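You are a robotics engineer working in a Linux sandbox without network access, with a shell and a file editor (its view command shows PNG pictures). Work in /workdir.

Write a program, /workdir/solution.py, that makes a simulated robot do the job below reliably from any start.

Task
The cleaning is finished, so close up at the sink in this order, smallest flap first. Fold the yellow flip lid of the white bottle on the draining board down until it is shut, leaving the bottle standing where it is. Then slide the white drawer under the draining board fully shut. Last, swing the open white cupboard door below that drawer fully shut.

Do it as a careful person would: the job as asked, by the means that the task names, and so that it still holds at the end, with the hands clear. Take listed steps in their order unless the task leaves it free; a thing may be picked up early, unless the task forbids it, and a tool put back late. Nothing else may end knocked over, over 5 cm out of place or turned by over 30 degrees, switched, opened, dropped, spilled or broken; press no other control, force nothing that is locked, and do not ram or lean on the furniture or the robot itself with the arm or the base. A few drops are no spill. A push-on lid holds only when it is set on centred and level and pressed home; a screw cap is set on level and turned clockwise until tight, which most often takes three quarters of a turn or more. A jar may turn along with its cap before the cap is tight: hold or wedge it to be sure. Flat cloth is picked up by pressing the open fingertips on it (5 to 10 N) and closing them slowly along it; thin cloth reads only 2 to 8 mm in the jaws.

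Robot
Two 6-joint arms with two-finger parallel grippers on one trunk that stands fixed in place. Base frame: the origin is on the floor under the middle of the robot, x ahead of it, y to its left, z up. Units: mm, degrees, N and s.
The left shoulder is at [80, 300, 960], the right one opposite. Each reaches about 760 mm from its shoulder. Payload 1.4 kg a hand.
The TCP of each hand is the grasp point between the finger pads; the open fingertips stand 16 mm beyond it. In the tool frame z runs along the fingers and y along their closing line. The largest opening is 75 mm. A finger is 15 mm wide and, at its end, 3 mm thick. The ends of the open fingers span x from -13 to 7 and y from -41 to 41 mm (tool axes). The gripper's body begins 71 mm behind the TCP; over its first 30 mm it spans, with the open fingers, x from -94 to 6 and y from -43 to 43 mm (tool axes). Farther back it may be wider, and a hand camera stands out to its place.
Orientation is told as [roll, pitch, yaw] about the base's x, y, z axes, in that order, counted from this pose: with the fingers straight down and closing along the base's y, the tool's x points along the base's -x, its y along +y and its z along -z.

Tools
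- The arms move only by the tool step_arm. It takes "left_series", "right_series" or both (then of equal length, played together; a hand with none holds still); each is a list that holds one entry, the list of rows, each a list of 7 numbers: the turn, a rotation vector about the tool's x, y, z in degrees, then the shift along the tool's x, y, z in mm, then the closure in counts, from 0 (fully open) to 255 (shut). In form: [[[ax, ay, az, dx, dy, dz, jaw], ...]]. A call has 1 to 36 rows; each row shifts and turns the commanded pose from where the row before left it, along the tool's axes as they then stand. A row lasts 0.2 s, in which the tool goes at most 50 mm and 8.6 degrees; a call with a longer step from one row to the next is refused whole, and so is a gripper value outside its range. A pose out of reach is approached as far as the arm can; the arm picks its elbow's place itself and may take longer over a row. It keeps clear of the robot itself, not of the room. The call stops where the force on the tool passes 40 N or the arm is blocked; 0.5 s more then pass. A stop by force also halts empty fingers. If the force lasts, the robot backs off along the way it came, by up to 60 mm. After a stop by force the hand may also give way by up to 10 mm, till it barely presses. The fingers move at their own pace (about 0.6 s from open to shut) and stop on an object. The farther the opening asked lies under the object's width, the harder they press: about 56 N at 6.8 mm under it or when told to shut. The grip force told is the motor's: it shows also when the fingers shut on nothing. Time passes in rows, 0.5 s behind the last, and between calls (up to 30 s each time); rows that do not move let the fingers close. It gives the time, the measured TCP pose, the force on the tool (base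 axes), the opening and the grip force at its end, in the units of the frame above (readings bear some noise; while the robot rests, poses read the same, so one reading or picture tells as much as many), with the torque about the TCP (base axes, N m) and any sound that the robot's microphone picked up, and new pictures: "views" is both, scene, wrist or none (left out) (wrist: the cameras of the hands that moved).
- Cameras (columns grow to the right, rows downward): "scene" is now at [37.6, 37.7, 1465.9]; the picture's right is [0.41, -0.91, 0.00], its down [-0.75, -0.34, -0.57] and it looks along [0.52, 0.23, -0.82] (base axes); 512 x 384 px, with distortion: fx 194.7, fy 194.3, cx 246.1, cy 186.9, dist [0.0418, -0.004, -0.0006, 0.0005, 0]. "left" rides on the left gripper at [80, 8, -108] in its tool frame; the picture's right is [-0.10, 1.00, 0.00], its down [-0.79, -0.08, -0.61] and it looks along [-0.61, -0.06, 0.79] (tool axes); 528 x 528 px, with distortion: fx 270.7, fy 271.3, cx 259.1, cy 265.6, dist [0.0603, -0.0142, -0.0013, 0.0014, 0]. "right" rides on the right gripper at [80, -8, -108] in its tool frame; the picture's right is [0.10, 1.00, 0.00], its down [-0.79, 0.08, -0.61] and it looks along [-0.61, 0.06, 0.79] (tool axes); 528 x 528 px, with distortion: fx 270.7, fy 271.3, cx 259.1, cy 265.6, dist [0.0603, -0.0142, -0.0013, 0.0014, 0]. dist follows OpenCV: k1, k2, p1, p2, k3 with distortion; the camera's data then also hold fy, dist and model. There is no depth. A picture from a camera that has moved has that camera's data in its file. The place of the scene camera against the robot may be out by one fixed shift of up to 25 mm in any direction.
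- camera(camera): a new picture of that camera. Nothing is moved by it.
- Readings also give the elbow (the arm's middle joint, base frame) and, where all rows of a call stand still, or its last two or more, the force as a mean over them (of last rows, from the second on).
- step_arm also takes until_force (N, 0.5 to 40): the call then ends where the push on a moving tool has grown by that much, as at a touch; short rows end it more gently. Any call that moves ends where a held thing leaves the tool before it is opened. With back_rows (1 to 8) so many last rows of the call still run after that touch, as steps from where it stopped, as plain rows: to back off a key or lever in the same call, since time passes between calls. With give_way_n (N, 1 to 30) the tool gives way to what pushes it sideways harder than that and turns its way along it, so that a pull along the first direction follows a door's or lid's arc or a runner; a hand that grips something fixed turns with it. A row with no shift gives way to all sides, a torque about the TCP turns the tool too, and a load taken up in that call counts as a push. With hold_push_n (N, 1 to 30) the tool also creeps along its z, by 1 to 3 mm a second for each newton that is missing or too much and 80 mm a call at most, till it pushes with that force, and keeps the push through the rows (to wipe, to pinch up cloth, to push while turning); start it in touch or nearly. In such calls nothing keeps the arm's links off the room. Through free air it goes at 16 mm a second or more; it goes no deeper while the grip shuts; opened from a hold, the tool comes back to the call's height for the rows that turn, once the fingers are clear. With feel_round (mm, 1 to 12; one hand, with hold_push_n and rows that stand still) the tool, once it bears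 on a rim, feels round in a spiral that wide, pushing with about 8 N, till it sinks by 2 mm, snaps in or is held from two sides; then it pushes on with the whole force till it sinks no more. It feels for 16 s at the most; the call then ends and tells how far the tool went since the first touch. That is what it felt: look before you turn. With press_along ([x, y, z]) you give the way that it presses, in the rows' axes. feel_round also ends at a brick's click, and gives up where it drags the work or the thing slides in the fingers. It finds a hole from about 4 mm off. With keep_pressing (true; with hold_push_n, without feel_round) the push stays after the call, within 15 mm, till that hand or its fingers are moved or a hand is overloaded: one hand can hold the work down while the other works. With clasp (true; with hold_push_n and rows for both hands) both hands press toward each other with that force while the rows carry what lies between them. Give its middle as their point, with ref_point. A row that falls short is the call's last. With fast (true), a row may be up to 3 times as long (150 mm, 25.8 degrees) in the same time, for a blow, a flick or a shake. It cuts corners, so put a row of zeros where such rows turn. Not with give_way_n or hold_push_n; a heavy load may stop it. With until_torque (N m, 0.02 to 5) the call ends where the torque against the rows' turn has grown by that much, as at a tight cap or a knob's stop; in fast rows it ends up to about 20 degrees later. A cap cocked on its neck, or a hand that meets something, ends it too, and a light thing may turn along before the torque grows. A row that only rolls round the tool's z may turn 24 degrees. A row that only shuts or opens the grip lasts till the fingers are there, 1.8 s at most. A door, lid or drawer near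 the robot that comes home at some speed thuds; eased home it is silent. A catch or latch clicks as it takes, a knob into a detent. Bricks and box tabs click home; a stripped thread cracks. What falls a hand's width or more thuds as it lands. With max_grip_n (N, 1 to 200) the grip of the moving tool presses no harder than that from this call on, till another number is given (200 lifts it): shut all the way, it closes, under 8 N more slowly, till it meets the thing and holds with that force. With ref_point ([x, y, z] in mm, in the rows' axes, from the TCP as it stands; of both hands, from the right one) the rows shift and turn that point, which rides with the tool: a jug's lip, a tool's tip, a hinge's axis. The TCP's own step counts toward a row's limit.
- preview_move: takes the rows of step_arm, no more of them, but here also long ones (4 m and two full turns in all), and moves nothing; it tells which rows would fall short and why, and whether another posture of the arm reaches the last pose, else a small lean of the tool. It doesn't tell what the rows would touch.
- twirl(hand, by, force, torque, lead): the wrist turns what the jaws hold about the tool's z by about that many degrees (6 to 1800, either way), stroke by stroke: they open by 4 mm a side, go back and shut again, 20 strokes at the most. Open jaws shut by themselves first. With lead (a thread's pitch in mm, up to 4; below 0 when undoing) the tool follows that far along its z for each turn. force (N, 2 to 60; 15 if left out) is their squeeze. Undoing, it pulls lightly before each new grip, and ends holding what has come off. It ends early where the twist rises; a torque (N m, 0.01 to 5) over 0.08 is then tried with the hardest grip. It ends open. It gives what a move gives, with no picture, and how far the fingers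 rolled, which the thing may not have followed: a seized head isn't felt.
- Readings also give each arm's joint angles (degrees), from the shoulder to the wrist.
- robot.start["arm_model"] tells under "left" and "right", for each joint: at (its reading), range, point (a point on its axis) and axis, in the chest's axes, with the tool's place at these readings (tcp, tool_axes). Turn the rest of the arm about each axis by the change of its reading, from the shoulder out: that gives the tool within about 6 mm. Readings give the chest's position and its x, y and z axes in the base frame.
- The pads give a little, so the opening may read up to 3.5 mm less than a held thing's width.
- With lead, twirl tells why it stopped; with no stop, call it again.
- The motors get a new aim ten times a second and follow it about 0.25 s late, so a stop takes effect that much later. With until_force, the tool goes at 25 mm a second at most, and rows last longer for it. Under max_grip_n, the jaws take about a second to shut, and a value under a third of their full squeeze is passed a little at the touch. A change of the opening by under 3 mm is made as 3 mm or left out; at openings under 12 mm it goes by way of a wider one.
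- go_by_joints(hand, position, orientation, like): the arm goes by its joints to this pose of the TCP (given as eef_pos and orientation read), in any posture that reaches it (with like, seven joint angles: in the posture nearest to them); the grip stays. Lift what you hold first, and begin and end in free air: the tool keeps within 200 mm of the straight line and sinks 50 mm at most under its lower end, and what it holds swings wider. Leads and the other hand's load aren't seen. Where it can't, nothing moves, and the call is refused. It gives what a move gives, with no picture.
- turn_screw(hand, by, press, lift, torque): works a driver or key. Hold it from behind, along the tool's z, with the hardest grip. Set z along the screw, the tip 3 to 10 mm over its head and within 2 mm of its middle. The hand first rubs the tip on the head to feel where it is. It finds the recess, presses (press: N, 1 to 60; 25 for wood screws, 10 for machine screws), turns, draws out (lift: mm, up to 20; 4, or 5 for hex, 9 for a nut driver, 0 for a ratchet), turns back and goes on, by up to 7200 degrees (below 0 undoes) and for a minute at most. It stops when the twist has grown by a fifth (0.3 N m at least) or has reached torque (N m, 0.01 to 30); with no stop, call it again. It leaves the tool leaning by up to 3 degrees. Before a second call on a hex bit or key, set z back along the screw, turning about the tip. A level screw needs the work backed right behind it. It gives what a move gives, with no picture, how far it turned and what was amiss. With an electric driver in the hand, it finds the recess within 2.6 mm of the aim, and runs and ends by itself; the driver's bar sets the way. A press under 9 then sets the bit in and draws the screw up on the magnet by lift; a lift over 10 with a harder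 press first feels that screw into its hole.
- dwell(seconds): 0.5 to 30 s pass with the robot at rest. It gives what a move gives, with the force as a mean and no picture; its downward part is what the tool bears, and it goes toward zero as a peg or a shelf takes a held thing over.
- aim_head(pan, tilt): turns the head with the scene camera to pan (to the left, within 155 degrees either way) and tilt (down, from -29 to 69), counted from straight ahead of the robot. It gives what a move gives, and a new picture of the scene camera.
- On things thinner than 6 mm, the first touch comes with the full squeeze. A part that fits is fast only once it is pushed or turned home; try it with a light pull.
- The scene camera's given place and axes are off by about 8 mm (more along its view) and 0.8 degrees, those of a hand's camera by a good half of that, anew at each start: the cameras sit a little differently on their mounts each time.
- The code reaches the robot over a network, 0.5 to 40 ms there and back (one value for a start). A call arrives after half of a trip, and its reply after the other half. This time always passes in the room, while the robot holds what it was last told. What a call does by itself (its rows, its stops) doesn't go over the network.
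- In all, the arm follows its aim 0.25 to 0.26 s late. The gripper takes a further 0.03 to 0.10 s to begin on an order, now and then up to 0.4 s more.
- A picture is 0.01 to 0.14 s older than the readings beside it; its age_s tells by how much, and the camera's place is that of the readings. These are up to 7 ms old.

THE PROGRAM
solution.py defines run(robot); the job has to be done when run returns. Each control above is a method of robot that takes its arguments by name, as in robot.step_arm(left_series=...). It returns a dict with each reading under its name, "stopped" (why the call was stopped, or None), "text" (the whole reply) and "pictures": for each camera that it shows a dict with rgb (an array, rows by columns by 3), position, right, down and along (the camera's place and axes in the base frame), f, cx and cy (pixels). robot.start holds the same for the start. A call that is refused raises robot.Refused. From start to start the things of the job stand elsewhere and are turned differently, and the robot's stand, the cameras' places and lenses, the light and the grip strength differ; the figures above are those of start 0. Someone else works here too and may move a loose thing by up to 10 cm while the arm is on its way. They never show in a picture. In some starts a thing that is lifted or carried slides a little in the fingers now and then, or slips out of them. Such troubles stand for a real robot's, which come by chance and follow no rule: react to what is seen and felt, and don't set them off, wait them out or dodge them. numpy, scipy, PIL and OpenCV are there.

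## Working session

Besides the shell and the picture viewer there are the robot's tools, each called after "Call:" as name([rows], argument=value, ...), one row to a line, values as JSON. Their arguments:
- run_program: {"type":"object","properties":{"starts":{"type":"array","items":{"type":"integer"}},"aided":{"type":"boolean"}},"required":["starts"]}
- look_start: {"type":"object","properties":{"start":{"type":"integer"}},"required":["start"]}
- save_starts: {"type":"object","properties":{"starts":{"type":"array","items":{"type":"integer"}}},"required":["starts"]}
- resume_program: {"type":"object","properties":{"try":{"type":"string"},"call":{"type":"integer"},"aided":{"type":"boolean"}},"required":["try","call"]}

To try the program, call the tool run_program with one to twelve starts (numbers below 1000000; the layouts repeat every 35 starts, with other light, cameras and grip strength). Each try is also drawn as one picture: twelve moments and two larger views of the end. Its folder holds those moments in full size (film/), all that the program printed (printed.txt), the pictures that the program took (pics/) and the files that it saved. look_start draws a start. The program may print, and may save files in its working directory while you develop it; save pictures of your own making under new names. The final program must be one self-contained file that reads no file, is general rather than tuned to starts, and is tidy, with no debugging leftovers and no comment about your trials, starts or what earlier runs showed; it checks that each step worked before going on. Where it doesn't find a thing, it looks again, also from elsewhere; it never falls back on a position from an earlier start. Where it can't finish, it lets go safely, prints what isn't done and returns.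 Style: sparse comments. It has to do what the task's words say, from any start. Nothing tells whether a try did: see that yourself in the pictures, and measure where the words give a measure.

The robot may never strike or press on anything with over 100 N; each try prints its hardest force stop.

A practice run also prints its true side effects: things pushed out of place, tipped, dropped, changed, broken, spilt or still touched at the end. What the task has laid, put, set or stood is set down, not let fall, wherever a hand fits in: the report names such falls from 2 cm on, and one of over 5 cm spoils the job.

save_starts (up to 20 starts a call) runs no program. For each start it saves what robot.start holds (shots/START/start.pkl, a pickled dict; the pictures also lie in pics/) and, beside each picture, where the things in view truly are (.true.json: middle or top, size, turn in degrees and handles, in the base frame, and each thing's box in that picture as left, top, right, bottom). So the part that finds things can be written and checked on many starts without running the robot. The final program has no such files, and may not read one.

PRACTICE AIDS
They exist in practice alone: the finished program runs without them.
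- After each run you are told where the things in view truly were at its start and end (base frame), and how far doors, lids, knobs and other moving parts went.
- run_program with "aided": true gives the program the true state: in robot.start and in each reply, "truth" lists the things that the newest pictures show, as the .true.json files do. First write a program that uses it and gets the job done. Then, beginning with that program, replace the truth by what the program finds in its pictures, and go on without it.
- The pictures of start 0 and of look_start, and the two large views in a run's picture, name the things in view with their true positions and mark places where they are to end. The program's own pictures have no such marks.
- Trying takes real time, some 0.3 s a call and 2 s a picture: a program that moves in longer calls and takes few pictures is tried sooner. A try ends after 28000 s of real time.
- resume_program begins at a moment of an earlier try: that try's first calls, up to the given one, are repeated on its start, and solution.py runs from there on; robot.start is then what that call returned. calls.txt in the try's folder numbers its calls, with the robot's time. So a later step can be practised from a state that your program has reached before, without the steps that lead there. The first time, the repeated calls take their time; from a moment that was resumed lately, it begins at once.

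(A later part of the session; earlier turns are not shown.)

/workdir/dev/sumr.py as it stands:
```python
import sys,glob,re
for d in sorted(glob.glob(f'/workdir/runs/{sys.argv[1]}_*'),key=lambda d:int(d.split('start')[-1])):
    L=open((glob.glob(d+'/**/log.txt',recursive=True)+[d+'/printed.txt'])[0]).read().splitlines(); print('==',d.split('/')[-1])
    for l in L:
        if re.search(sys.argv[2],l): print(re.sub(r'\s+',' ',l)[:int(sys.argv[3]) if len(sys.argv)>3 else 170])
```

Call:
run_program(starts=[1012,1013,1014,1015,1016,1017,1018,1019,1020,1021,1022,1023])

```text
start 1012: the program ran to its end; ended at 196 s after 118 calls; force stops 3, the hardest at 40 N; side effects: none; picture: runs/027_start1012/film.png
truly, at the start (base frame, mm): cream cleaner flip lid middle [745.0, 173.0, 1085.0], turned to 100.0 degrees (shut 0.0, open 150.0); sink drawer middle [630.0, 113.0, 734.0], slid to 60.0 (shut 0.0, open 334.0); sink left door middle [468.0, 121.0, 390.0], turned to 20.0 degrees (shut 0.0, open 95.0); cream cleaner middle [745.0, 200.0, 962.0], turned -180.0 degrees; dish brush middle [695.0, 12.0, 724.0], turned -180.0 degrees; sink middle door middle [537.0, -293.0, 467.0], turned to 0.0 degrees (shut 0.0, open 95.0)
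truly, at the end (base frame, mm): cream cleaner flip lid middle [745.0, 200.0, 1069.0], turned to -0.0 degrees (shut 0.0, open 150.0); sink drawer middle [690.0, 113.0, 734.0], slid to 0.0 (shut 0.0, open 334.0); sink left door middle [537.0, 112.0, 390.0], turned to 0.0 degrees (shut 0.0, open 95.0)
truly, parts that move: cream cleaner flip lid turns from 0 (shut) to 150 (open) degrees: 100 at the start, -0 to 100 on the way, -0 at the end; sink drawer slides from 0 (shut) to 334 (open) mm: 60 at the start, -0 to 60 on the way, 0 at the end; sink left door turns from 0 (shut) to 95 (open) degrees: 20 at the start, 0 to 20 on the way, 0 at the end; sink middle door turns from 0 (shut) to 95 (open) degrees: 0 at the start, 0 to 0 on the way, 0 at the end; bike cleaner trigger turns from 0 (shut) to 22 (open) degrees: -0 at the start, -0 to -0 on the way, -0 at the end; glass cleaner trigger turns from 0 (shut) to 22 (open) degrees: -0 at the start, -0 to -0 on the way, -0 at the end; chain oil button slides from 0 (shut) to 4 (open) mm: -0 at the start, -0 to -0 on the way, -0 at the end
Setback: the finger could not be brought behind the lid
The lid, the drawer and the door are shut.

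start 1013: the program ran to its end; ended at 127 s after 67 calls; force stops 0; side effects: none; picture: runs/027_start1013/film.png
truly, at the start (base frame, mm): cream cleaner flip lid middle [632.0, 452.0, 1085.0], turned to 100.0 degrees (shut 0.0, open 150.0); sink drawer middle [578.0, 313.0, 734.0], slid to 60.0 (shut 0.0, open 334.0); sink left door middle [457.0, 204.0, 390.0], turned to 20.0 degrees (shut 0.0, open 95.0); sink plug middle [433.0, 338.0, 719.0], turned -135.0 degrees; cream cleaner middle [612.0, 471.0, 962.0], turned -135.0 degrees; dish brush middle [695.0, 288.0, 724.0], turned -135.0 degrees; glass cleaner trigger middle [663.0, 602.0, 1016.0], turned to -0.0 degrees (shut 0.0, open 22.0); glass cleaner middle [688.0, 619.0, 961.0], turned -55.0 degrees; dresser right drawer middle [273.0, 710.0, 750.0], slid to 0.0 (shut 0.0, open 322.0)
truly, at the end (base frame, mm): cream cleaner flip lid middle [612.0, 471.0, 1069.0], turned to -0.0 degrees (shut 0.0, open 150.0); sink drawer middle [620.0, 355.0, 734.0], slid to 0.0 (shut 0.0, open 334.0); sink left door middle [513.0, 247.0, 390.0], turned to 0.0 degrees (shut 0.0, open 95.0); dresser right drawer middle [273.0, 710.0, 750.0], slid to 0.0 (shut 0.0, open 322.0); cream cleaner middle [612.0, 471.0, 962.0], turned -135.0 degrees; steel pot lid middle [513.0, 760.0, 911.0], turned -135.0 degrees
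truly, parts that move: cream cleaner flip lid turns from 0 (shut) to 150 (open) degrees: 100 at the start, -0 to 100 on the way, -0 at the end; sink drawer slides from 0 (shut) to 334 (open) mm: 60 at the start, -0 to 60 on the way, 0 at the end; sink left door turns from 0 (shut) to 95 (open) degrees: 20 at the start, 0 to 20 on the way, 0 at the end; glass cleaner trigger turns from 0 (shut) to 22 (open) degrees: -0 at the start, -0 to -0 on the way, -0 at the end; dresser right drawer slides from 0 (shut) to 322 (open) mm: 0 at the start, 0 to 0 on the way, 0 at the end; bike cleaner trigger turns from 0 (shut) to 22 (open) degrees: -0 at the start, -0 to -0 on the way, -0 at the end; chain oil button slides from 0 (shut) to 4 (open) mm: -0 at the start, -0 to -0 on the way, -0 at the end; sink middle door turns from 0 (shut) to 95 (open) degrees: 0 at the start, 0 to 0 on the way, 0 at the end
The lid, the drawer and the door are shut.

start 1014: the program ran to its end; ended at 122 s after 64 calls; force stops 0; side effects: none; picture: runs/027_start1014/film.png
truly, at the start (base frame, mm): cream cleaner flip lid middle [745.0, 173.0, 1085.0], turned to 100.0 degrees (shut 0.0, open 150.0); sink drawer middle [630.0, 113.0, 734.0], slid to 60.0 (shut 0.0, open 334.0); sink left door middle [468.0, 121.0, 390.0], turned to 20.0 degrees (shut 0.0, open 95.0); cream cleaner middle [745.0, 200.0, 962.0], turned -180.0 degrees; dish brush middle [695.0, 12.0, 724.0], turned -180.0 degrees; sink middle door middle [537.0, -293.0, 467.0], turned to 0.0 degrees (shut 0.0, open 95.0); dresser right drawer middle [695.0, 609.0, 750.0], slid to 0.0 (shut 0.0, open 322.0)
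truly, at the end (base frame, mm): cream cleaner flip lid middle [745.0, 200.0, 1069.0], turned to -0.0 degrees (shut 0.0, open 150.0); sink drawer middle [690.0, 113.0, 734.0], slid to -0.0 (shut 0.0, open 334.0); sink left door middle [537.0, 112.0, 390.0], turned to -0.0 degrees (shut 0.0, open 95.0)
truly, parts that move: cream cleaner flip lid turns from 0 (shut) to 150 (open) degrees: 100 at the start, -0 to 100 on the way, -0 at the end; sink drawer slides from 0 (shut) to 334 (open) mm: 60 at the start, -0 to 60 on the way, -0 at the end; sink left door turns from 0 (shut) to 95 (open) degrees: 20 at the start, 0 to 20 on the way, -0 at the end; sink middle door turns from 0 (shut) to 95 (open) degrees: 0 at the start, 0 to 0 on the way, 0 at the end; dresser right drawer slides from 0 (shut) to 322 (open) mm: 0 at the start, 0 to 0 on the way, 0 at the end; glass cleaner trigger turns from 0 (shut) to 22 (open) degrees: -0 at the start, -0 to -0 on the way, -0 at the end; bike cleaner trigger turns from 0 (shut) to 22 (open) degrees: -0 at the start, -0 to -0 on the way, -0 at the end; chain oil button slides from 0 (shut) to 4 (open) mm: -0 at the start, -0 to -0 on the way, -0 at the end
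The lid, the drawer and the door are shut.

start 1015: the program ran to its end; ended at 111 s after 54 calls; force stops 0; side effects: none; picture: runs/027_start1015/film.png
truly, at the start (base frame, mm): cream cleaner flip lid middle [528.0, 348.0, 1085.0], turned to 100.0 degrees (shut 0.0, open 150.0); sink drawer middle [578.0, 313.0, 734.0], slid to 60.0 (shut 0.0, open 334.0); sink left door middle [457.0, 204.0, 390.0], turned to 20.0 degrees (shut 0.0, open 95.0); sink plug middle [433.0, 338.0, 719.0], turned -135.0 degrees; cream cleaner middle [509.0, 368.0, 962.0], turned -135.0 degrees; glass cleaner trigger middle [560.0, 499.0, 1016.0], turned to -0.0 degrees (shut 0.0, open 22.0); glass cleaner middle [585.0, 516.0, 961.0], turned -55.0 degrees; dish brush middle [695.0, 288.0, 724.0], turned -135.0 degrees; bike cleaner middle [688.0, 442.0, 1001.0], turned -55.0 degrees; dresser right drawer middle [273.0, 710.0, 750.0], slid to 0.0 (shut 0.0, open 322.0); bike cleaner trigger middle [663.0, 424.0, 1096.0], turned to -0.0 degrees (shut 0.0, open 22.0)
truly, at the end (base frame, mm): cream cleaner flip lid middle [509.0, 368.0, 1069.0], turned to -0.0 degrees (shut 0.0, open 150.0); sink drawer middle [620.0, 355.0, 734.0], slid to 0.0 (shut 0.0, open 334.0); sink left door middle [513.0, 247.0, 390.0], turned to 0.0 degrees (shut 0.0, open 95.0); descaler spray middle [193.0, 802.0, 1000.0], turned -55.0 degrees; dresser right drawer middle [273.0, 710.0, 750.0], slid to 0.0 (shut 0.0, open 322.0); cream cleaner middle [509.0, 368.0, 962.0], turned -135.0 degrees; glass cleaner trigger middle [560.0, 499.0, 1016.0], turned to -0.0 degrees (shut 0.0, open 22.0); glass cleaner middle [585.0, 516.0, 961.0], turned -55.0 degrees
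truly, parts that move: cream cleaner flip lid turns from 0 (shut) to 150 (open) degrees: 100 at the start, -0 to 100 on the way, -0 at the end; sink drawer slides from 0 (shut) to 334 (open) mm: 60 at the start, -0 to 60 on the way, 0 at the end; sink left door turns from 0 (shut) to 95 (open) degrees: 20 at the start, 0 to 20 on the way, 0 at the end; glass cleaner trigger turns from 0 (shut) to 22 (open) degrees: -0 at the start, -0 to -0 on the way, -0 at the end; dresser right drawer slides from 0 (shut) to 322 (open) mm: 0 at the start, 0 to 0 on the way, 0 at the end; bike cleaner trigger turns from 0 (shut) to 22 (open) degrees: -0 at the start, -0 to -0 on the way, -0 at the end; descaler spray trigger turns from 0 (shut) to 22 (open) degrees: -0 at the start, -0 to -0 on the way, -0 at the end; chain oil button slides from 0 (shut) to 4 (open) mm: -0 at the start, -0 to -0 on the way, -0 at the end
The lid, the drawer and the door are shut.

start 1016: the program ran to its end; ended at 128 s after 60 calls; force stops 0; side effects: none; picture: runs/027_start1016/film.png
truly, at the start (base frame, mm): cream cleaner flip lid middle [694.0, -96.0, 1085.0], turned to 100.0 degrees (shut 0.0, open 150.0); sink drawer middle [666.0, -154.0, 734.0], slid to 60.0 (shut 0.0, open 334.0); sink left door middle [558.0, -33.0, 390.0], turned to 20.0 degrees (shut 0.0, open 95.0); dish brush middle [642.0, -270.0, 724.0], turned 135.0 degrees; cream cleaner middle [713.0, -76.0, 962.0], turned 135.0 degrees; bike cleaner middle [787.0, -255.0, 1001.0], turned -145.0 degrees; chain oil middle [781.0, -435.0, 970.0], turned -145.0 degrees; sink middle door middle [314.0, -375.0, 467.0], turned to 0.0 degrees (shut 0.0, open 95.0); bike cleaner trigger middle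 [769.0, -230.0, 1096.0], turned to -0.0 degrees (shut 0.0, open 22.0)
truly, at the end (base frame, mm): cream cleaner flip lid middle [713.0, -76.0, 1069.0], turned to -0.0 degrees (shut 0.0, open 150.0); sink drawer middle [709.0, -196.0, 734.0], slid to 0.0 (shut 0.0, open 334.0); sink left door middle [600.0, -89.0, 390.0], turned to -0.0 degrees (shut 0.0, open 95.0); tap spout middle [394.0, -784.0, 1055.0], turned to 0.0 degrees (shut -65.0, open 15.0); hot tap middle [502.0, -762.0, 915.0], turned to -0.0 degrees (shut 0.0, open 120.0); cold tap middle [416.0, -848.0, 915.0], turned to 0.0 degrees (shut 0.0, open 120.0)
truly, parts that move: cream cleaner flip lid turns from 0 (shut) to 150 (open) degrees: 100 at the start, -0 to 100 on the way, -0 at the end; sink drawer slides from 0 (shut) to 334 (open) mm: 60 at the start, 0 to 60 on the way, 0 at the end; sink left door turns from 0 (shut) to 95 (open) degrees: 20 at the start, 0 to 20 on the way, -0 at the end; sink middle door turns from 0 (shut) to 95 (open) degrees: 0 at the start, 0 to 0 on the way, 0 at the end; bike cleaner trigger turns from 0 (shut) to 22 (open) degrees: -0 at the start, -0 to -0 on the way, -0 at the end; tap spout turns from -65 (shut) to 15 (open) degrees: 0 at the start, 0 to 0 on the way, 0 at the end; hot tap turns from 0 (shut) to 120 (open) degrees: -0 at the start, -0 to -0 on the way, -0 at the end; cold tap turns from 0 (shut) to 120 (open) degrees: 0 at the start, 0 to 0 on the way, 0 at the end
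The lid, the drawer and the door are shut.

start 1017: the program ran to its end; ended at 110 s after 56 calls; force stops 0; side effects: none; picture: runs/027_start1017/film.png
truly, at the start (base frame, mm): cream cleaner flip lid middle [756.0, 223.0, 1085.0], turned to 100.0 degrees (shut 0.0, open 150.0); sink drawer middle [780.0, 163.0, 734.0], slid to 60.0 (shut 0.0, open 334.0); sink left door middle [618.0, 171.0, 390.0], turned to 20.0 degrees (shut 0.0, open 95.0); cream cleaner middle [756.0, 250.0, 962.0], turned -180.0 degrees
truly, at the end (base frame, mm): cream cleaner flip lid middle [756.0, 250.0, 1069.0], turned to -0.0 degrees (shut 0.0, open 150.0); sink drawer middle [840.0, 163.0, 734.0], slid to 0.0 (shut 0.0, open 334.0); sink left door middle [687.0, 162.0, 390.0], turned to 0.0 degrees (shut 0.0, open 95.0)
truly, parts that move: cream cleaner flip lid turns from 0 (shut) to 150 (open) degrees: 100 at the start, -0 to 100 on the way, -0 at the end; sink drawer slides from 0 (shut) to 334 (open) mm: 60 at the start, -0 to 60 on the way, 0 at the end; sink left door turns from 0 (shut) to 95 (open) degrees: 20 at the start, 0 to 20 on the way, 0 at the end; bike cleaner trigger turns from 0 (shut) to 22 (open) degrees: -0 at the start, -0 to -0 on the way, -0 at the end; glass cleaner trigger turns from 0 (shut) to 22 (open) degrees: -0 at the start, -0 to -0 on the way, -0 at the end; chain oil button slides from 0 (shut) to 4 (open) mm: -0 at the start, -0 to -0 on the way, -0 at the end; sink middle door turns from 0 (shut) to 95 (open) degrees: 0 at the start, 0 to 0 on the way, 0 at the end
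The lid, the drawer and the door are shut.

start 1018: the program ran to its end; ended at 122 s after 62 calls; force stops 0; side effects: none; picture: runs/027_start1018/film.png
truly, at the start (base frame, mm): cream cleaner flip lid middle [538.0, 480.0, 1085.0], turned to 100.0 degrees (shut 0.0, open 150.0); sink drawer middle [578.0, 384.0, 734.0], slid to 60.0 (shut 0.0, open 334.0); sink left door middle [457.0, 275.0, 390.0], turned to 20.0 degrees (shut 0.0, open 95.0); sink plug middle [433.0, 408.0, 719.0], turned -135.0 degrees; cream cleaner middle [519.0, 499.0, 962.0], turned -135.0 degrees; dish brush middle [695.0, 359.0, 724.0], turned -135.0 degrees; glass cleaner trigger middle [570.0, 630.0, 1016.0], turned to -0.0 degrees (shut 0.0, open 22.0); glass cleaner middle [595.0, 648.0, 961.0], turned -55.0 degrees; bike cleaner middle [698.0, 573.0, 1001.0], turned -55.0 degrees; bike cleaner trigger middle [673.0, 556.0, 1096.0], turned to -0.0 degrees (shut 0.0, open 22.0)
truly, at the end (base frame, mm): cream cleaner flip lid middle [519.0, 499.0, 1069.0], turned to -0.0 degrees (shut 0.0, open 150.0); sink drawer middle [620.0, 426.0, 734.0], slid to 0.0 (shut 0.0, open 334.0); sink left door middle [513.0, 318.0, 390.0], turned to 0.0 degrees (shut 0.0, open 95.0); cream cleaner middle [519.0, 499.0, 962.0], turned -135.0 degrees; descaler spray trigger middle [168.0, 856.0, 1062.0], turned to -0.0 degrees (shut 0.0, open 22.0); descaler spray middle [193.0, 873.0, 1000.0], turned -55.0 degrees; dresser right drawer middle [273.0, 781.0, 750.0], slid to 0.0 (shut 0.0, open 322.0); glass cleaner trigger middle [570.0, 630.0, 1016.0], turned to -0.0 degrees (shut 0.0, open 22.0)
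truly, parts that move: cream cleaner flip lid turns from 0 (shut) to 150 (open) degrees: 100 at the start, -0 to 100 on the way, -0 at the end; sink drawer slides from 0 (shut) to 334 (open) mm: 60 at the start, 0 to 60 on the way, 0 at the end; sink left door turns from 0 (shut) to 95 (open) degrees: 20 at the start, 0 to 20 on the way, 0 at the end; glass cleaner trigger turns from 0 (shut) to 22 (open) degrees: -0 at the start, -0 to -0 on the way, -0 at the end; bike cleaner trigger turns from 0 (shut) to 22 (open) degrees: -0 at the start, -0 to -0 on the way, -0 at the end; descaler spray trigger turns from 0 (shut) to 22 (open) degrees: -0 at the start, -0 to -0 on the way, -0 at the end; dresser right drawer slides from 0 (shut) to 322 (open) mm: 0 at the start, 0 to 0 on the way, 0 at the end; chain oil button slides from 0 (shut) to 4 (open) mm: -0 at the start, -0 to -0 on the way, -0 at the end
The lid, the drawer and the door are shut.

start 1019: the program ran to its end; ended at 118 s after 59 calls; force stops 0; side effects: none; picture: runs/027_start1019/film.png
truly, at the start (base frame, mm): cream cleaner flip lid middle [634.0, 455.0, 1085.0], turned to 100.0 degrees (shut 0.0, open 150.0); sink drawer middle [578.0, 313.0, 734.0], slid to 60.0 (shut 0.0, open 334.0); sink left door middle [457.0, 204.0, 390.0], turned to 20.0 degrees (shut 0.0, open 95.0); sink plug middle [433.0, 338.0, 719.0], turned -135.0 degrees; cream cleaner middle [615.0, 474.0, 962.0], turned -135.0 degrees; dish brush middle [695.0, 288.0, 724.0], turned -135.0 degrees; glass cleaner trigger middle [666.0, 605.0, 1016.0], turned to -0.0 degrees (shut 0.0, open 22.0); glass cleaner middle [691.0, 622.0, 961.0], turned -55.0 degrees; dresser right drawer middle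 [273.0, 710.0, 750.0], slid to 0.0 (shut 0.0, open 322.0)
truly, at the end (base frame, mm): cream cleaner flip lid middle [615.0, 474.0, 1069.0], turned to -0.0 degrees (shut 0.0, open 150.0); sink drawer middle [620.0, 355.0, 734.0], slid to 0.0 (shut 0.0, open 334.0); sink left door middle [513.0, 247.0, 390.0], turned to 0.0 degrees (shut 0.0, open 95.0); descaler spray trigger middle [168.0, 785.0, 1062.0], turned to -0.0 degrees (shut 0.0, open 22.0); descaler spray middle [193.0, 802.0, 1000.0], turned -55.0 degrees; dresser right drawer middle [273.0, 710.0, 750.0], slid to 0.0 (shut 0.0, open 322.0); cream cleaner middle [615.0, 474.0, 962.0], turned -135.0 degrees; steel pot lid middle [513.0, 760.0, 911.0], turned -135.0 degrees
truly, parts that move: cream cleaner flip lid turns from 0 (shut) to 150 (open) degrees: 100 at the start, -0 to 100 on the way, -0 at the end; sink drawer slides from 0 (shut) to 334 (open) mm: 60 at the start, -0 to 60 on the way, 0 at the end; sink left door turns from 0 (shut) to 95 (open) degrees: 20 at the start, 0 to 20 on the way, 0 at the end; glass cleaner trigger turns from 0 (shut) to 22 (open) degrees: -0 at the start, -0 to -0 on the way, -0 at the end; dresser right drawer slides from 0 (shut) to 322 (open) mm: 0 at the start, 0 to 0 on the way, 0 at the end; descaler spray trigger turns from 0 (shut) to 22 (open) degrees: -0 at the start, -0 to -0 on the way, -0 at the end; bike cleaner trigger turns from 0 (shut) to 22 (open) degrees: -0 at the start, -0 to -0 on the way, -0 at the end; chain oil button slides from 0 (shut) to 4 (open) mm: -0 at the start, -0 to -0 on the way, -0 at the end
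The lid, the drawer and the door are shut.

start 1020: the program ran to its end; ended at 112 s after 57 calls; force stops 0; side effects: none; picture: runs/027_start1020/film.png
truly, at the start (base frame, mm): cream cleaner flip lid middle [612.0, 503.0, 1085.0], turned to 100.0 degrees (shut 0.0, open 150.0); sink drawer middle [578.0, 384.0, 734.0], slid to 60.0 (shut 0.0, open 334.0); sink left door middle [457.0, 275.0, 390.0], turned to 20.0 degrees (shut 0.0, open 95.0); sink plug middle [433.0, 408.0, 719.0], turned -135.0 degrees; cream cleaner middle [593.0, 522.0, 962.0], turned -135.0 degrees; dish brush middle [695.0, 359.0, 724.0], turned -135.0 degrees; glass cleaner trigger middle [644.0, 653.0, 1016.0], turned to -0.0 degrees (shut 0.0, open 22.0)
truly, at the end (base frame, mm): cream cleaner flip lid middle [592.0, 522.0, 1069.0], turned to -0.0 degrees (shut 0.0, open 150.0); sink drawer middle [620.0, 426.0, 734.0], slid to 0.0 (shut 0.0, open 334.0); sink left door middle [513.0, 318.0, 390.0], turned to 0.0 degrees (shut 0.0, open 95.0); descaler spray trigger middle [168.0, 856.0, 1062.0], turned to -0.0 degrees (shut 0.0, open 22.0); dresser right drawer middle [273.0, 781.0, 750.0], slid to 0.0 (shut 0.0, open 322.0); descaler spray middle [193.0, 873.0, 1000.0], turned -55.0 degrees; cream cleaner middle [593.0, 522.0, 962.0], turned -135.0 degrees
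truly, parts that move: cream cleaner flip lid turns from 0 (shut) to 150 (open) degrees: 100 at the start, -0 to 100 on the way, -0 at the end; sink drawer slides from 0 (shut) to 334 (open) mm: 60 at the start, -0 to 60 on the way, 0 at the end; sink left door turns from 0 (shut) to 95 (open) degrees: 20 at the start, 0 to 20 on the way, 0 at the end; glass cleaner trigger turns from 0 (shut) to 22 (open) degrees: -0 at the start, -0 to -0 on the way, -0 at the end; descaler spray trigger turns from 0 (shut) to 22 (open) degrees: -0 at the start, -0 to -0 on the way, -0 at the end; dresser right drawer slides from 0 (shut) to 322 (open) mm: 0 at the start, 0 to 0 on the way, 0 at the end; bike cleaner trigger turns from 0 (shut) to 22 (open) degrees: -0 at the start, -0 to -0 on the way, -0 at the end; chain oil button slides from 0 (shut) to 4 (open) mm: -0 at the start, -0 to -0 on the way, -0 at the end
The lid, the drawer and the door are shut.

start 1021: the program ran to its end; ended at 126 s after 62 calls; force stops 0; side effects: none; picture: runs/027_start1021/film.png
truly, at the start (base frame, mm): cream cleaner flip lid middle [701.0, -103.0, 1085.0], turned to 100.0 degrees (shut 0.0, open 150.0); sink drawer middle [666.0, -154.0, 734.0], slid to 60.0 (shut 0.0, open 334.0); sink left door middle [558.0, -33.0, 390.0], turned to 20.0 degrees (shut 0.0, open 95.0); dish brush middle [642.0, -270.0, 724.0], turned 135.0 degrees; cream cleaner middle [721.0, -84.0, 962.0], turned 135.0 degrees; bike cleaner middle [795.0, -263.0, 1001.0], turned -145.0 degrees; chain oil middle [781.0, -435.0, 970.0], turned -145.0 degrees; sink middle door middle [314.0, -375.0, 467.0], turned to 0.0 degrees (shut 0.0, open 95.0); bike cleaner trigger middle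 [777.0, -238.0, 1096.0], turned to -0.0 degrees (shut 0.0, open 22.0)
truly, at the end (base frame, mm): cream cleaner flip lid middle [721.0, -84.0, 1069.0], turned to -0.0 degrees (shut 0.0, open 150.0); sink drawer middle [709.0, -196.0, 734.0], slid to 0.0 (shut 0.0, open 334.0); sink left door middle [600.0, -89.0, 390.0], turned to 0.0 degrees (shut 0.0, open 95.0); tap spout middle [394.0, -784.0, 1055.0], turned to 0.0 degrees (shut -65.0, open 15.0); hot tap middle [502.0, -762.0, 915.0], turned to -0.0 degrees (shut 0.0, open 120.0); cold tap middle [416.0, -848.0, 915.0], turned to 0.0 degrees (shut 0.0, open 120.0)
truly, parts that move: cream cleaner flip lid turns from 0 (shut) to 150 (open) degrees: 100 at the start, -0 to 100 on the way, -0 at the end; sink drawer slides from 0 (shut) to 334 (open) mm: 60 at the start, -0 to 60 on the way, 0 at the end; sink left door turns from 0 (shut) to 95 (open) degrees: 20 at the start, 0 to 20 on the way, 0 at the end; sink middle door turns from 0 (shut) to 95 (open) degrees: 0 at the start, 0 to 0 on the way, 0 at the end; bike cleaner trigger turns from 0 (shut) to 22 (open) degrees: -0 at the start, -0 to -0 on the way, -0 at the end; tap spout turns from -65 (shut) to 15 (open) degrees: 0 at the start, 0 to 0 on the way, 0 at the end; cold tap turns from 0 (shut) to 120 (open) degrees: 0 at the start, 0 to 0 on the way, 0 at the end; hot tap turns from 0 (shut) to 120 (open) degrees: -0 at the start, -0 to -0 on the way, -0 at the end
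The lid, the drawer and the door are shut.

start 1022: the program ran to its end; ended at 104 s after 52 calls; force stops 0; side effects: none; picture: runs/027_start1022/film.png
truly, at the start (base frame, mm): cream cleaner flip lid middle [520.0, 481.0, 1085.0], turned to 100.0 degrees (shut 0.0, open 150.0); sink drawer middle [507.0, 384.0, 734.0], slid to 60.0 (shut 0.0, open 334.0); sink left door middle [387.0, 275.0, 390.0], turned to 20.0 degrees (shut 0.0, open 95.0); sink plug middle [362.0, 408.0, 719.0], turned -135.0 degrees; cream cleaner middle [501.0, 501.0, 962.0], turned -135.0 degrees; dish brush middle [624.0, 359.0, 724.0], turned -135.0 degrees; glass cleaner middle [577.0, 649.0, 961.0], turned -55.0 degrees; bike cleaner middle [679.0, 575.0, 1001.0], turned -55.0 degrees; bike cleaner trigger middle [654.0, 557.0, 1096.0], turned to -0.0 degrees (shut 0.0, open 22.0); chain oil middle [788.0, 499.0, 970.0], turned -55.0 degrees
truly, at the end (base frame, mm): cream cleaner flip lid middle [500.0, 501.0, 1069.0], turned to -0.0 degrees (shut 0.0, open 150.0); sink drawer middle [550.0, 426.0, 734.0], slid to 0.0 (shut 0.0, open 334.0); sink left door middle [442.0, 318.0, 390.0], turned to 0.0 degrees (shut 0.0, open 95.0); cream cleaner middle [501.0, 501.0, 962.0], turned -135.0 degrees; dresser right drawer middle [203.0, 781.0, 750.0], slid to 0.0 (shut 0.0, open 322.0); descaler spray trigger middle [97.0, 856.0, 1062.0], turned to -0.0 degrees (shut 0.0, open 22.0); descaler spray middle [122.0, 873.0, 1000.0], turned -55.0 degrees; glass cleaner trigger middle [552.0, 631.0, 1016.0], turned to -0.0 degrees (shut 0.0, open 22.0)
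truly, parts that move: cream cleaner flip lid turns from 0 (shut) to 150 (open) degrees: 100 at the start, -0 to 100 on the way, -0 at the end; sink drawer slides from 0 (shut) to 334 (open) mm: 60 at the start, -0 to 60 on the way, 0 at the end; sink left door turns from 0 (shut) to 95 (open) degrees: 20 at the start, 0 to 20 on the way, 0 at the end; bike cleaner trigger turns from 0 (shut) to 22 (open) degrees: -0 at the start, -0 to -0 on the way, -0 at the end; descaler spray trigger turns from 0 (shut) to 22 (open) degrees: -0 at the start, -0 to -0 on the way, -0 at the end; dresser right drawer slides from 0 (shut) to 322 (open) mm: 0 at the start, 0 to 0 on the way, 0 at the end; glass cleaner trigger turns from 0 (shut) to 22 (open) degrees: -0 at the start, -0 to -0 on the way, -0 at the end; chain oil button slides from 0 (shut) to 4 (open) mm: -0 at the start, -0 to -0 on the way, -0 at the end
The lid, the drawer and the door are shut.

start 1023: the program ran to its end; ended at 105 s after 56 calls; force stops 0; side effects: none; picture: runs/027_start1023/film.png
truly, at the start (base frame, mm): cream cleaner flip lid middle [481.0, 513.0, 1085.0], turned to 100.0 degrees (shut 0.0, open 150.0); sink drawer middle [472.0, 419.0, 734.0], slid to 60.0 (shut 0.0, open 334.0); sink left door middle [351.0, 311.0, 390.0], turned to 20.0 degrees (shut 0.0, open 95.0); sink plug middle [327.0, 444.0, 719.0], turned -135.0 degrees; dish brush middle [589.0, 394.0, 724.0], turned -135.0 degrees; bike cleaner middle [640.0, 606.0, 1001.0], turned -55.0 degrees; glass cleaner middle [538.0, 681.0, 961.0], turned -55.0 degrees; bike cleaner trigger middle [615.0, 589.0, 1096.0], turned to -0.0 degrees (shut 0.0, open 22.0); chain oil middle [753.0,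 534.0, 970.0], turned -55.0 degrees
truly, at the end (base frame, mm): cream cleaner flip lid middle [461.0, 533.0, 1069.0], turned to -0.0 degrees (shut 0.0, open 150.0); sink drawer middle [514.0, 461.0, 734.0], slid to 0.0 (shut 0.0, open 334.0); sink left door middle [407.0, 353.0, 390.0], turned to 0.0 degrees (shut 0.0, open 95.0); cream cleaner middle [462.0, 532.0, 962.0], turned -135.0 degrees; glass cleaner trigger middle [513.0, 663.0, 1016.0], turned to -0.0 degrees (shut 0.0, open 22.0); dresser right drawer middle [167.0, 816.0, 750.0], slid to 0.0 (shut 0.0, open 322.0); descaler spray trigger middle [62.0, 891.0, 1062.0], turned to -0.0 degrees (shut 0.0, open 22.0); glass cleaner middle [538.0, 681.0, 961.0], turned -55.0 degrees; descaler spray middle [87.0, 908.0, 1000.0], turned -55.0 degrees
truly, parts that move: cream cleaner flip lid turns from 0 (shut) to 150 (open) degrees: 100 at the start, -0 to 100 on the way, -0 at the end; sink drawer slides from 0 (shut) to 334 (open) mm: 60 at the start, -0 to 60 on the way, 0 at the end; sink left door turns from 0 (shut) to 95 (open) degrees: 20 at the start, 0 to 20 on the way, 0 at the end; bike cleaner trigger turns from 0 (shut) to 22 (open) degrees: -0 at the start, -0 to -0 on the way, -0 at the end; dresser right drawer slides from 0 (shut) to 322 (open) mm: 0 at the start, 0 to 0 on the way, 0 at the end; descaler spray trigger turns from 0 (shut) to 22 (open) degrees: -0 at the start, -0 to -0 on the way, -0 at the end; glass cleaner trigger turns from 0 (shut) to 22 (open) degrees: -0 at the start, -0 to -0 on the way, -0 at the end; chain oil button slides from 0 (shut) to 4 (open) mm: -0 at the start, -0 to -0 on the way, -0 at the end
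The lid, the drawer and the door are shut.
```

```bash
cd /workdir; cut -c1-190 runs/027_start1012/log.txt | sed 's/; the commanded.*//' | head -130
```

```text
calib left [ 1.1 -3.1 -1.2] [93.8 96.7]
calib right [-1.3 -0.9 -1. ] [96.8 92.9]
unit (array([512.5, 329.6]), 0.2, 61.5, 20.25) [182, 48, 77, 57]
 cap [ 725.6  215.  1064. ] 85.32 95.71 0.19
   travel left [-2.9  1.8 -3.3]
plan left slant -80.0 dip 12.0 0.0
 look [ 741.8  197.  1079.9] hd 90.52 ang 100.33 mis 0.43 pad [-12. 166.  44.] dip 15.23 tilt [-0.5  4.5  1.1] 
   travel left [-2.9  1.   2.5]
plan left slant -90.0 dip 12.0 0.0
 look [ 742.1  201.1 1082.5] hd 89.28 ang 100.18 mis 0.61 pad [-58.1  46.2  36.7] dip 15.21 tilt [0.  4.8 0.6] 
     settle [  3.6  -0.1 -10. ]
     settle [-0.2  0.2 15. ]
     settle [  1.8  -0.7 -20.7]
     settle [-6.9  1.5 37. ]
     settle [  4.4  -1.4 -23. ]
     settle [-2.9  0.6 20.5]
 look [ 745.5  198.8 1085.3] hd 89.34 ang 99.79 mis 0.51 pad [-52.3   1.4   9.6] dip 17.01 tilt [0.2 4.9 0.6] 
     settle [  1.4  -0.7 -10.7]
     settle [-4.6  1.2 33.3]
     settle [  8.1  -3.3 -18. ]
     settle [ 0.9 -1.1 -6.2]
     settle [-1.7  0.6 12.4]
     settle [1.3 0.4 3.3]
 look [ 749.3  195.4 1088.3] hd 89.58 ang 99.55 mis 0.7 pad [-50.6   4.3  15.5] dip 16.66 tilt [0.1 5.1 0.6] 
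     settle [ 1.7 -1.8 -2.9]
     settle [ 1.6 -1.2 -3.9]
     settle [-1.  -0.3  9.8]
     settle [ 2.8 -0.8 13.3]
   step 1 stopped in row 1 (left hand): the force on the tool passed its limit at 40 N (the readings are from after the stop)
     settle [-1.5  0.9 39.4]
 look [ 752.7  193.2 1087.8] hd 89.47 ang 99.93 mis 0.8 pad [-50.8   4.5 -22.8] dip 20.81 tilt [-0.   5.1  0.8] 
lift 30 [-49.7   8.5  -7. ] [-4.1  1.3 15.6]
   step 2 stopped in row 2 (left hand): the force on the tool passed its limit at 40 N (the readings are from after the stop)
lift 45 [-47.6  11.6 -37.9] [ -8.6   4.  -14.8]
   step 8 stopped in row 8 (left hand): the force on the tool passed its limit at 40 N (the readings are from after the stop)
lift 60 [-47.7  13.7  -8.6] [-10.3   4.   13.9]
Setback: the finger could not be brought behind the lid
   travel left [0.2 3.6 1. ]
unit None [111, 40, 43, 27]
unit (array([513.1, 330. ]), 0.2, 61.5, 20.5) [196, 63, 71, 62]
unit None [110, 39, 46, 26]
unit (array([513.1, 328. ]), 0.2, 61.5, 20.5) [198, 63, 76, 59]
 cap [ 725.5  212.4 1064. ] 88.11 93.86 0.33
   travel left [-1.6  2.1 -1.4]
plan left slant -80.0 dip 12.0 0.0
 look [ 742.7  198.3 1078.3] hd 90.89 ang 99.66 mis 0.45 pad [-21.7 164.3  47.1] dip 14.97 tilt [-0.7  4.4  1.4] 
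   travel left [-0.5 -0.9  5.1]
plan left slant -95.0 dip 12.0 0.0
 look [ 741.4  200.8 1084. ] hd 89.75 ang 100.31 mis 0.73 pad [-54.8  43.   34.6] dip 15.2 tilt [0.2 5.  0.1] 
     settle [ 2.1  0.3 -0.4]
     settle [ 0.3  0.2 -8.1]
     settle [-2.1  1.  15.7]
     settle [ 1.2 -0.6 -7.6]
     settle [-0.7  0.3  3.2]
 look [ 741.6  199.9 1085.3] hd 89.85 ang 99.68 mis 0.81 pad [-53.6   0.4  21.5] dip 16.46 tilt [0.3 5.1 0.1] 
 look [ 739.   202.  1086.4] hd 90.4 ang 4.65 mis 0.57 pad [-2.3 -3.8 11.4] dip 16.54 tilt [ 0.7  5.2 -0.4] 
     settle [-2.4  5.3  7.1]
     settle [-0.9 -3.  -0.7]
     settle [ 0.  -1.6 -0.6]
 look [ 738.2  198.8 1086. ] hd 90.28 ang 4.87 mis 0.62 pad [14.4 -2.1 12.8] dip 15.71 tilt [ 0.5  5.3 -0.6] 
     settle [-0.6 -0.3 -2.6]
 look [ 737.8  199.1 1086.1] hd 91.28 ang 4.59 mis 0.42 pad [11.4 -4.  12.6] dip 13.95 tilt [ 0.5  5.3 -0.6] 
press 8  [12.9 -3.3 12.6]
 look [ 737.8  200.4 1086. ] hd 91.65 ang 4.74 mis 0.66 pad [11.3 -3.4 12.4] dip 13.75 tilt [ 0.6  5.2 -0.6] 
press 12  [10.2 -1.5 12.2]
 look [ 737.4  198.2 1085.6] hd 91.49 ang 4.59 mis 0.52 pad [12.4 -1.8 12.7] dip 14.7 tilt [ 0.6  5.2 -0.5] 
press 16 click [13.7 -1.5 10.3]
lift 30 [14.1  0.5 44.7] [-1.9  0.4 34.2]
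 look [ 737.2  197.9 1085.8] hd 91.57 ang -0.72 mis 0.21 pad [ 25.4 122.5  58.6] dip 15.15 tilt [ 0.2  5.1 -0.3] 
   travel left [0.8 1.  0.6]
unit (array([514.8, 328. ]), 0.2, 61.5, 20.5) [181, 47, 75, 59]
head shift [  5.8 -18.4   0. ] [520.6 309.6   0. ]
   travel right [-0.4 -2.2  1.8]
push drawer right [-305.  780.  -15.   20.    0.] 0
   main [ -28.7 -306.2  782.7] [-4.6 -3.1  3.7]  
   15 [ -22.  -306.4  782.4] [-7.8 -3.8  4.6]  
   8 [ -15.  -306.1  782.1] [-6.3 -3.6  2. ]  
   1 [  -1.4 -305.8  783.1] [-5.  -4.4  4.5] thud 
   -6 [   5.1 -305.3  784.1] [-5.  -3.5  2.1] thud 
   -13 [   5.6 -305.7  783.8] [-8.4 -5.6  3.7] thud 
   -20 [   6.  -305.8  783.5] [-12.9  -4.5   6.5] thud 
   travel right [ 0.6 -1.6  3.4]
unit (array([519.6, 311.9]), 0.2, 3.0, 20.5) [170, 50, 62, 58]
   travel left [2.3 0.2 2.3]
push door left [-170.  600.   15.   40.  -80.] 0
   main [ -26.6 -169.8  596. ] [-0.2  1.9 -0.4]  
   15 [ -19.7 -170.7  597.6] [-2.  -0.8  0.8]  
   8 [ -10.4 -172.2  599.8] [-0.3 -0.4  1.4] click 
   1 [  -1.2 -171.1  602.6] [-2.  -0.1  1.9] click 
   -6 [  -0.7 -171.   600.4] [-6.1  1.5  6. ] click 
   step 4 stopped in row 4 (left hand): the force on the tool changed by as much as was asked
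   -13 [  -1.8 -172.1  596. ] [-0.4 -0.1  0. ] click 
   travel left [-0.2 -1.8 -3.7]
unit (array([521.1, 311.8]), 0.2, -1.5, 3.75) [159, 50, 61, 47]
```

View /workdir/runs/027_start1012/film.png

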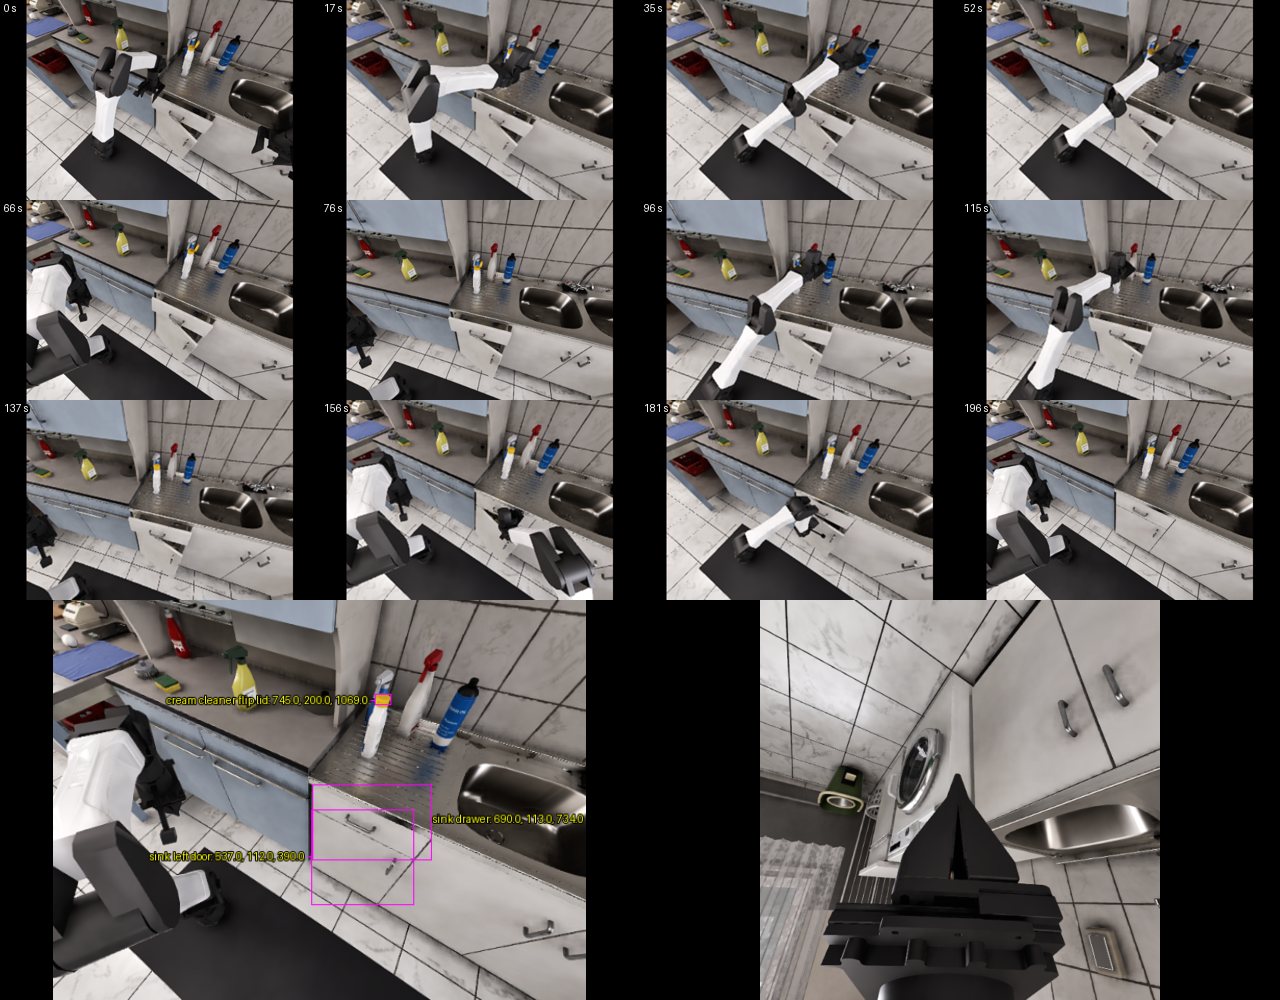

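```bash
cd /workdir; sed -n 1,45p runs/027_start1012/calls.txt | paste -sd';' | cut -c1-1500; ls runs/027_start1012/pics | head -40 | paste -sd' '; for r in 025 026 027; do python dev/sumr.py $r 'settle' 60 | awk '/==/{if(n)print n, c, m; n=$2; c=0; m=0; next} {gsub(/[][]/," "); c++; z=$4<0?-$4:$4; if(z>m)m=z} END{print n,c,m}'; done | paste -sd';'
```

```text
1 0.8 s go_by_joints;2 4.1 s step_arm;3 4.8 s go_by_joints;4 8.1 s step_arm;5 9.1 s aim_head;6 13.0 s preview_move;7 17.3 s step_arm;8 18.6 s step_arm;9 19.3 s step_arm;10 21.3 s preview_move;11 22.6 s step_arm;12 23.3 s step_arm;13 25.9 s step_arm;14 26.6 s step_arm;15 27.6 s step_arm;16 28.5 s step_arm;17 30.1 s step_arm;18 31.0 s step_arm;19 32.0 s step_arm;20 32.7 s step_arm;21 35.1 s step_arm;22 35.8 s step_arm;23 37.0 s step_arm;24 37.9 s step_arm;25 38.6 s step_arm;26 39.5 s step_arm;27 40.2 s step_arm;28 41.0 s step_arm;29 43.6 s step_arm;30 44.6 s step_arm;31 45.6 s step_arm;32 46.3 s step_arm;33 47.0 s step_arm;34 47.7 s go_by_joints;35 48.6 s step_arm;36 49.3 s step_arm;37 52.2 s step_arm;38 53.5 s step_arm;39 54.2 s go_by_joints;40 56.4 s step_arm;41 57.2 s go_by_joints;42 59.1 s step_arm;43 59.8 s go_by_joints;44 60.5 s go_by_joints;45 60.7 s preview_move
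000_left.json 000_left.png 000_right.json 000_right.png 000_scene.json 000_scene.png 006_scene.json 006_scene.png 011_left.json 011_left.png 015_left.json 015_left.png 024_left.json 024_left.png 034_left.json 034_left.png 043_left.json 043_left.png 057_scene.json 057_scene.png 058_scene.json 058_scene.png 059_scene.json 059_scene.png 060_scene.json 060_scene.png 065_left.json 065_left.png 069_left.json 069_left.png 077_left.json 077_left.png 080_left.json 080_left.png 088_left.json 088_left.png 093_left.json 093_left.png 097_left.json 097_left.png
025_start8 4 2.4;025_start10 6 12.3;025_start39 4 6.5;025_start60 7 6.6;025_start94 9 5.3;025_start115 4 9.8;026_start1000 4 6.4;026_start1001 4 6.1;026_start1002 3 2.4;026_start1003 5 9.5;026_start1004 8 19.9;026_start1005 5 7.6;026_start1006 6 6.7;026_start1007 4 8.3;026_start1008 6 6;026_start1009 4 6.2;026_start1010 4 3.2;026_start1011 4 5.7;027_start1012 26 39.4;027_start1013 5 5.3;027_start1014 11 5.1;027_start1015 3 1.6;027_start1016 4 6.3;027_start1017 4 8.4;027_start1018 4 3.7;027_start1019 4 5.7;027_start1020 4 5.7;027_start1021 4 6.7;027_start1022 4 2.6;027_start1023 4 1.9
```

```bash
cd /workdir; cat > solution.py <<'E'
import numpy as np, time
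from scipy.spatial.transform import Rotation
FD=np.diag([-1.,1,-1])
def run(robot):
    r=robot.start
    R=Rotation.from_euler('xyz',r['left_orientation'],degrees=True).as_matrix()@FD
    def show(tag,r): print(tag,r['t'],r['left_eef_pos'],r['left_contact_force'],np.round(r['left_joint angles'],1)[[1,3,4]],r['stopped'])
    show('start',r)
    def mv(dz,n=1):
        r=robot.step_arm(left_series=[[[0,0,0,*(np.array([0,0,dz/n])@R).tolist(),0]]*n]); show('mv%d'%dz,r)
    def watch(n):
        for i in range(n):
            time.sleep(0.06)
            r=robot.camera(camera='left')
            if 'left_eef_pos' not in r: print(r.keys()); return
            show('  cam',r)
    watch(3)
    mv(10); watch(14)
    mv(-20,2); watch(14)
    for i in range(4): show('dwell',robot.dwell(seconds=0.5))
E
```

```text
(no output)
```

Call:
resume_program(try="027_start1012", call=12)

```text
start 1012: the program ran to its end; ended at 29 s after 9 calls; force stops 0; side effects: none; picture: runs/028_start1012/film.png
truly, at the start (base frame, mm): cream cleaner flip lid middle [745.0, 173.0, 1085.0], turned to 100.0 degrees (shut 0.0, open 150.0); sink drawer middle [630.0, 113.0, 734.0], slid to 60.0 (shut 0.0, open 334.0); sink left door middle [468.0, 121.0, 390.0], turned to 20.0 degrees (shut 0.0, open 95.0); cream cleaner middle [745.0, 200.0, 962.0], turned -180.0 degrees; dish brush middle [695.0, 12.0, 724.0], turned -180.0 degrees; sink middle door middle [537.0, -293.0, 467.0], turned to 0.0 degrees (shut 0.0, open 95.0)
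truly, at the end (base frame, mm): cream cleaner flip lid middle [745.0, 173.0, 1085.0], turned to 100.0 degrees (shut 0.0, open 150.0); sink drawer middle [630.0, 113.0, 734.0], slid to 60.0 (shut 0.0, open 334.0); sink left door middle [468.0, 121.0, 390.0], turned to 20.0 degrees (shut 0.0, open 95.0); cream cleaner middle [745.0, 200.0, 962.0], turned -180.0 degrees; bike cleaner trigger middle [894.0, 131.0, 1096.0], turned to -0.0 degrees (shut 0.0, open 22.0); glass cleaner trigger middle [874.0, 256.0, 1016.0], turned to -0.0 degrees (shut 0.0, open 22.0); chain oil button middle [910.0, -5.0, 1095.0], slid to -0.0 (shut 0.0, open 4.0); bike cleaner middle [924.0, 126.0, 1001.0], turned -100.0 degrees; chain oil middle [910.0, -5.0, 970.0], turned -100.0 degrees; glass cleaner middle [904.0, 251.0, 961.0], turned -100.0 degrees; dish brush middle [695.0, 12.0, 724.0], turned -180.0 degrees
truly, parts that move: cream cleaner flip lid turns from 0 (shut) to 150 (open) degrees: 100 at the start, 100 to 100 on the way, 100 at the end; sink drawer slides from 0 (shut) to 334 (open) mm: 60 at the start, 60 to 60 on the way, 60 at the end; sink left door turns from 0 (shut) to 95 (open) degrees: 20 at the start, 20 to 20 on the way, 20 at the end; sink middle door turns from 0 (shut) to 95 (open) degrees: 0 at the start, 0 to 0 on the way, 0 at the end; bike cleaner trigger turns from 0 (shut) to 22 (open) degrees: -0 at the start, -0 to -0 on the way, -0 at the end; glass cleaner trigger turns from 0 (shut) to 22 (open) degrees: -0 at the start, -0 to -0 on the way, -0 at the end; chain oil button slides from 0 (shut) to 4 (open) mm: -0 at the start, -0 to -0 on the way, -0 at the end
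start 23.3 [678.5, 109.8, 1103.8] [-8.8, 2.8, -3.2] [39.9 58.4  4.6] None
dict_keys(['stopped', 'text', 'taken', 'pictures'])
mv10 24.1 [678.9, 109.8, 1115.8] [-9.2, 4.8, -4.0] [40.4 54.8  7.4] None
dict_keys(['stopped', 'text', 'taken', 'pictures'])
mv-20 25.1 [680.1, 109.2, 1088.4] [3.8, -2.9, 2.5] [40.8 59.5  3.8] None
dict_keys(['stopped', 'text', 'taken', 'pictures'])
dwell 26.2 [680.1, 109.2, 1088.3] [3.5, -2.3, 1.4] [40.8 59.5  3.8] None
dwell 27.2 [680.1, 109.2, 1088.3] [3.6, -1.4, 1.5] [40.8 59.5  3.8] None
dwell 28.2 [680.1, 109.2, 1088.3] [2.7, -2.0, 2.1] [40.8 59.5  3.8] None
dwell 29.2 [680.1, 109.3, 1088.2] [2.5, -1.3, 1.1] [40.7 59.5  3.8] None
```

```bash
cd /workdir; cat > solution.py <<'E'
import numpy as np, time
from scipy.spatial.transform import Rotation
FD=np.diag([-1.,1,-1])
def run(robot):
    r=robot.start
    R=Rotation.from_euler('xyz',r['left_orientation'],degrees=True).as_matrix()@FD
    def show(tag,r): print(tag,r['t'],r['left_eef_pos'],r['left_contact_force'],np.round(r['left_joint angles'],1)[[1,3,4]],r['stopped'])
    show('start',r)
    def mv(d,n=1):
        r=robot.step_arm(left_series=[[[0,0,0,*(np.array(d)/n@R).tolist(),0]]*n]); show('mv%s'%d,r)
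    def watch(n):
        out=[]
        for i in range(n):
            r=robot.camera(camera='left')
            out.append((r['taken'],round(r['pictures']['left']['position'][2],1)))
        print('   ',out)
    mv([32,-32,-14],4); watch(6)
    mv([3,0,-10]); watch(6)
    mv([0,0,15],2); watch(6)
    mv([2,0,-20],2); watch(6)
    for i in range(2): show('dwell',robot.dwell(seconds=0.5))
E
```

```text
(no output)
```

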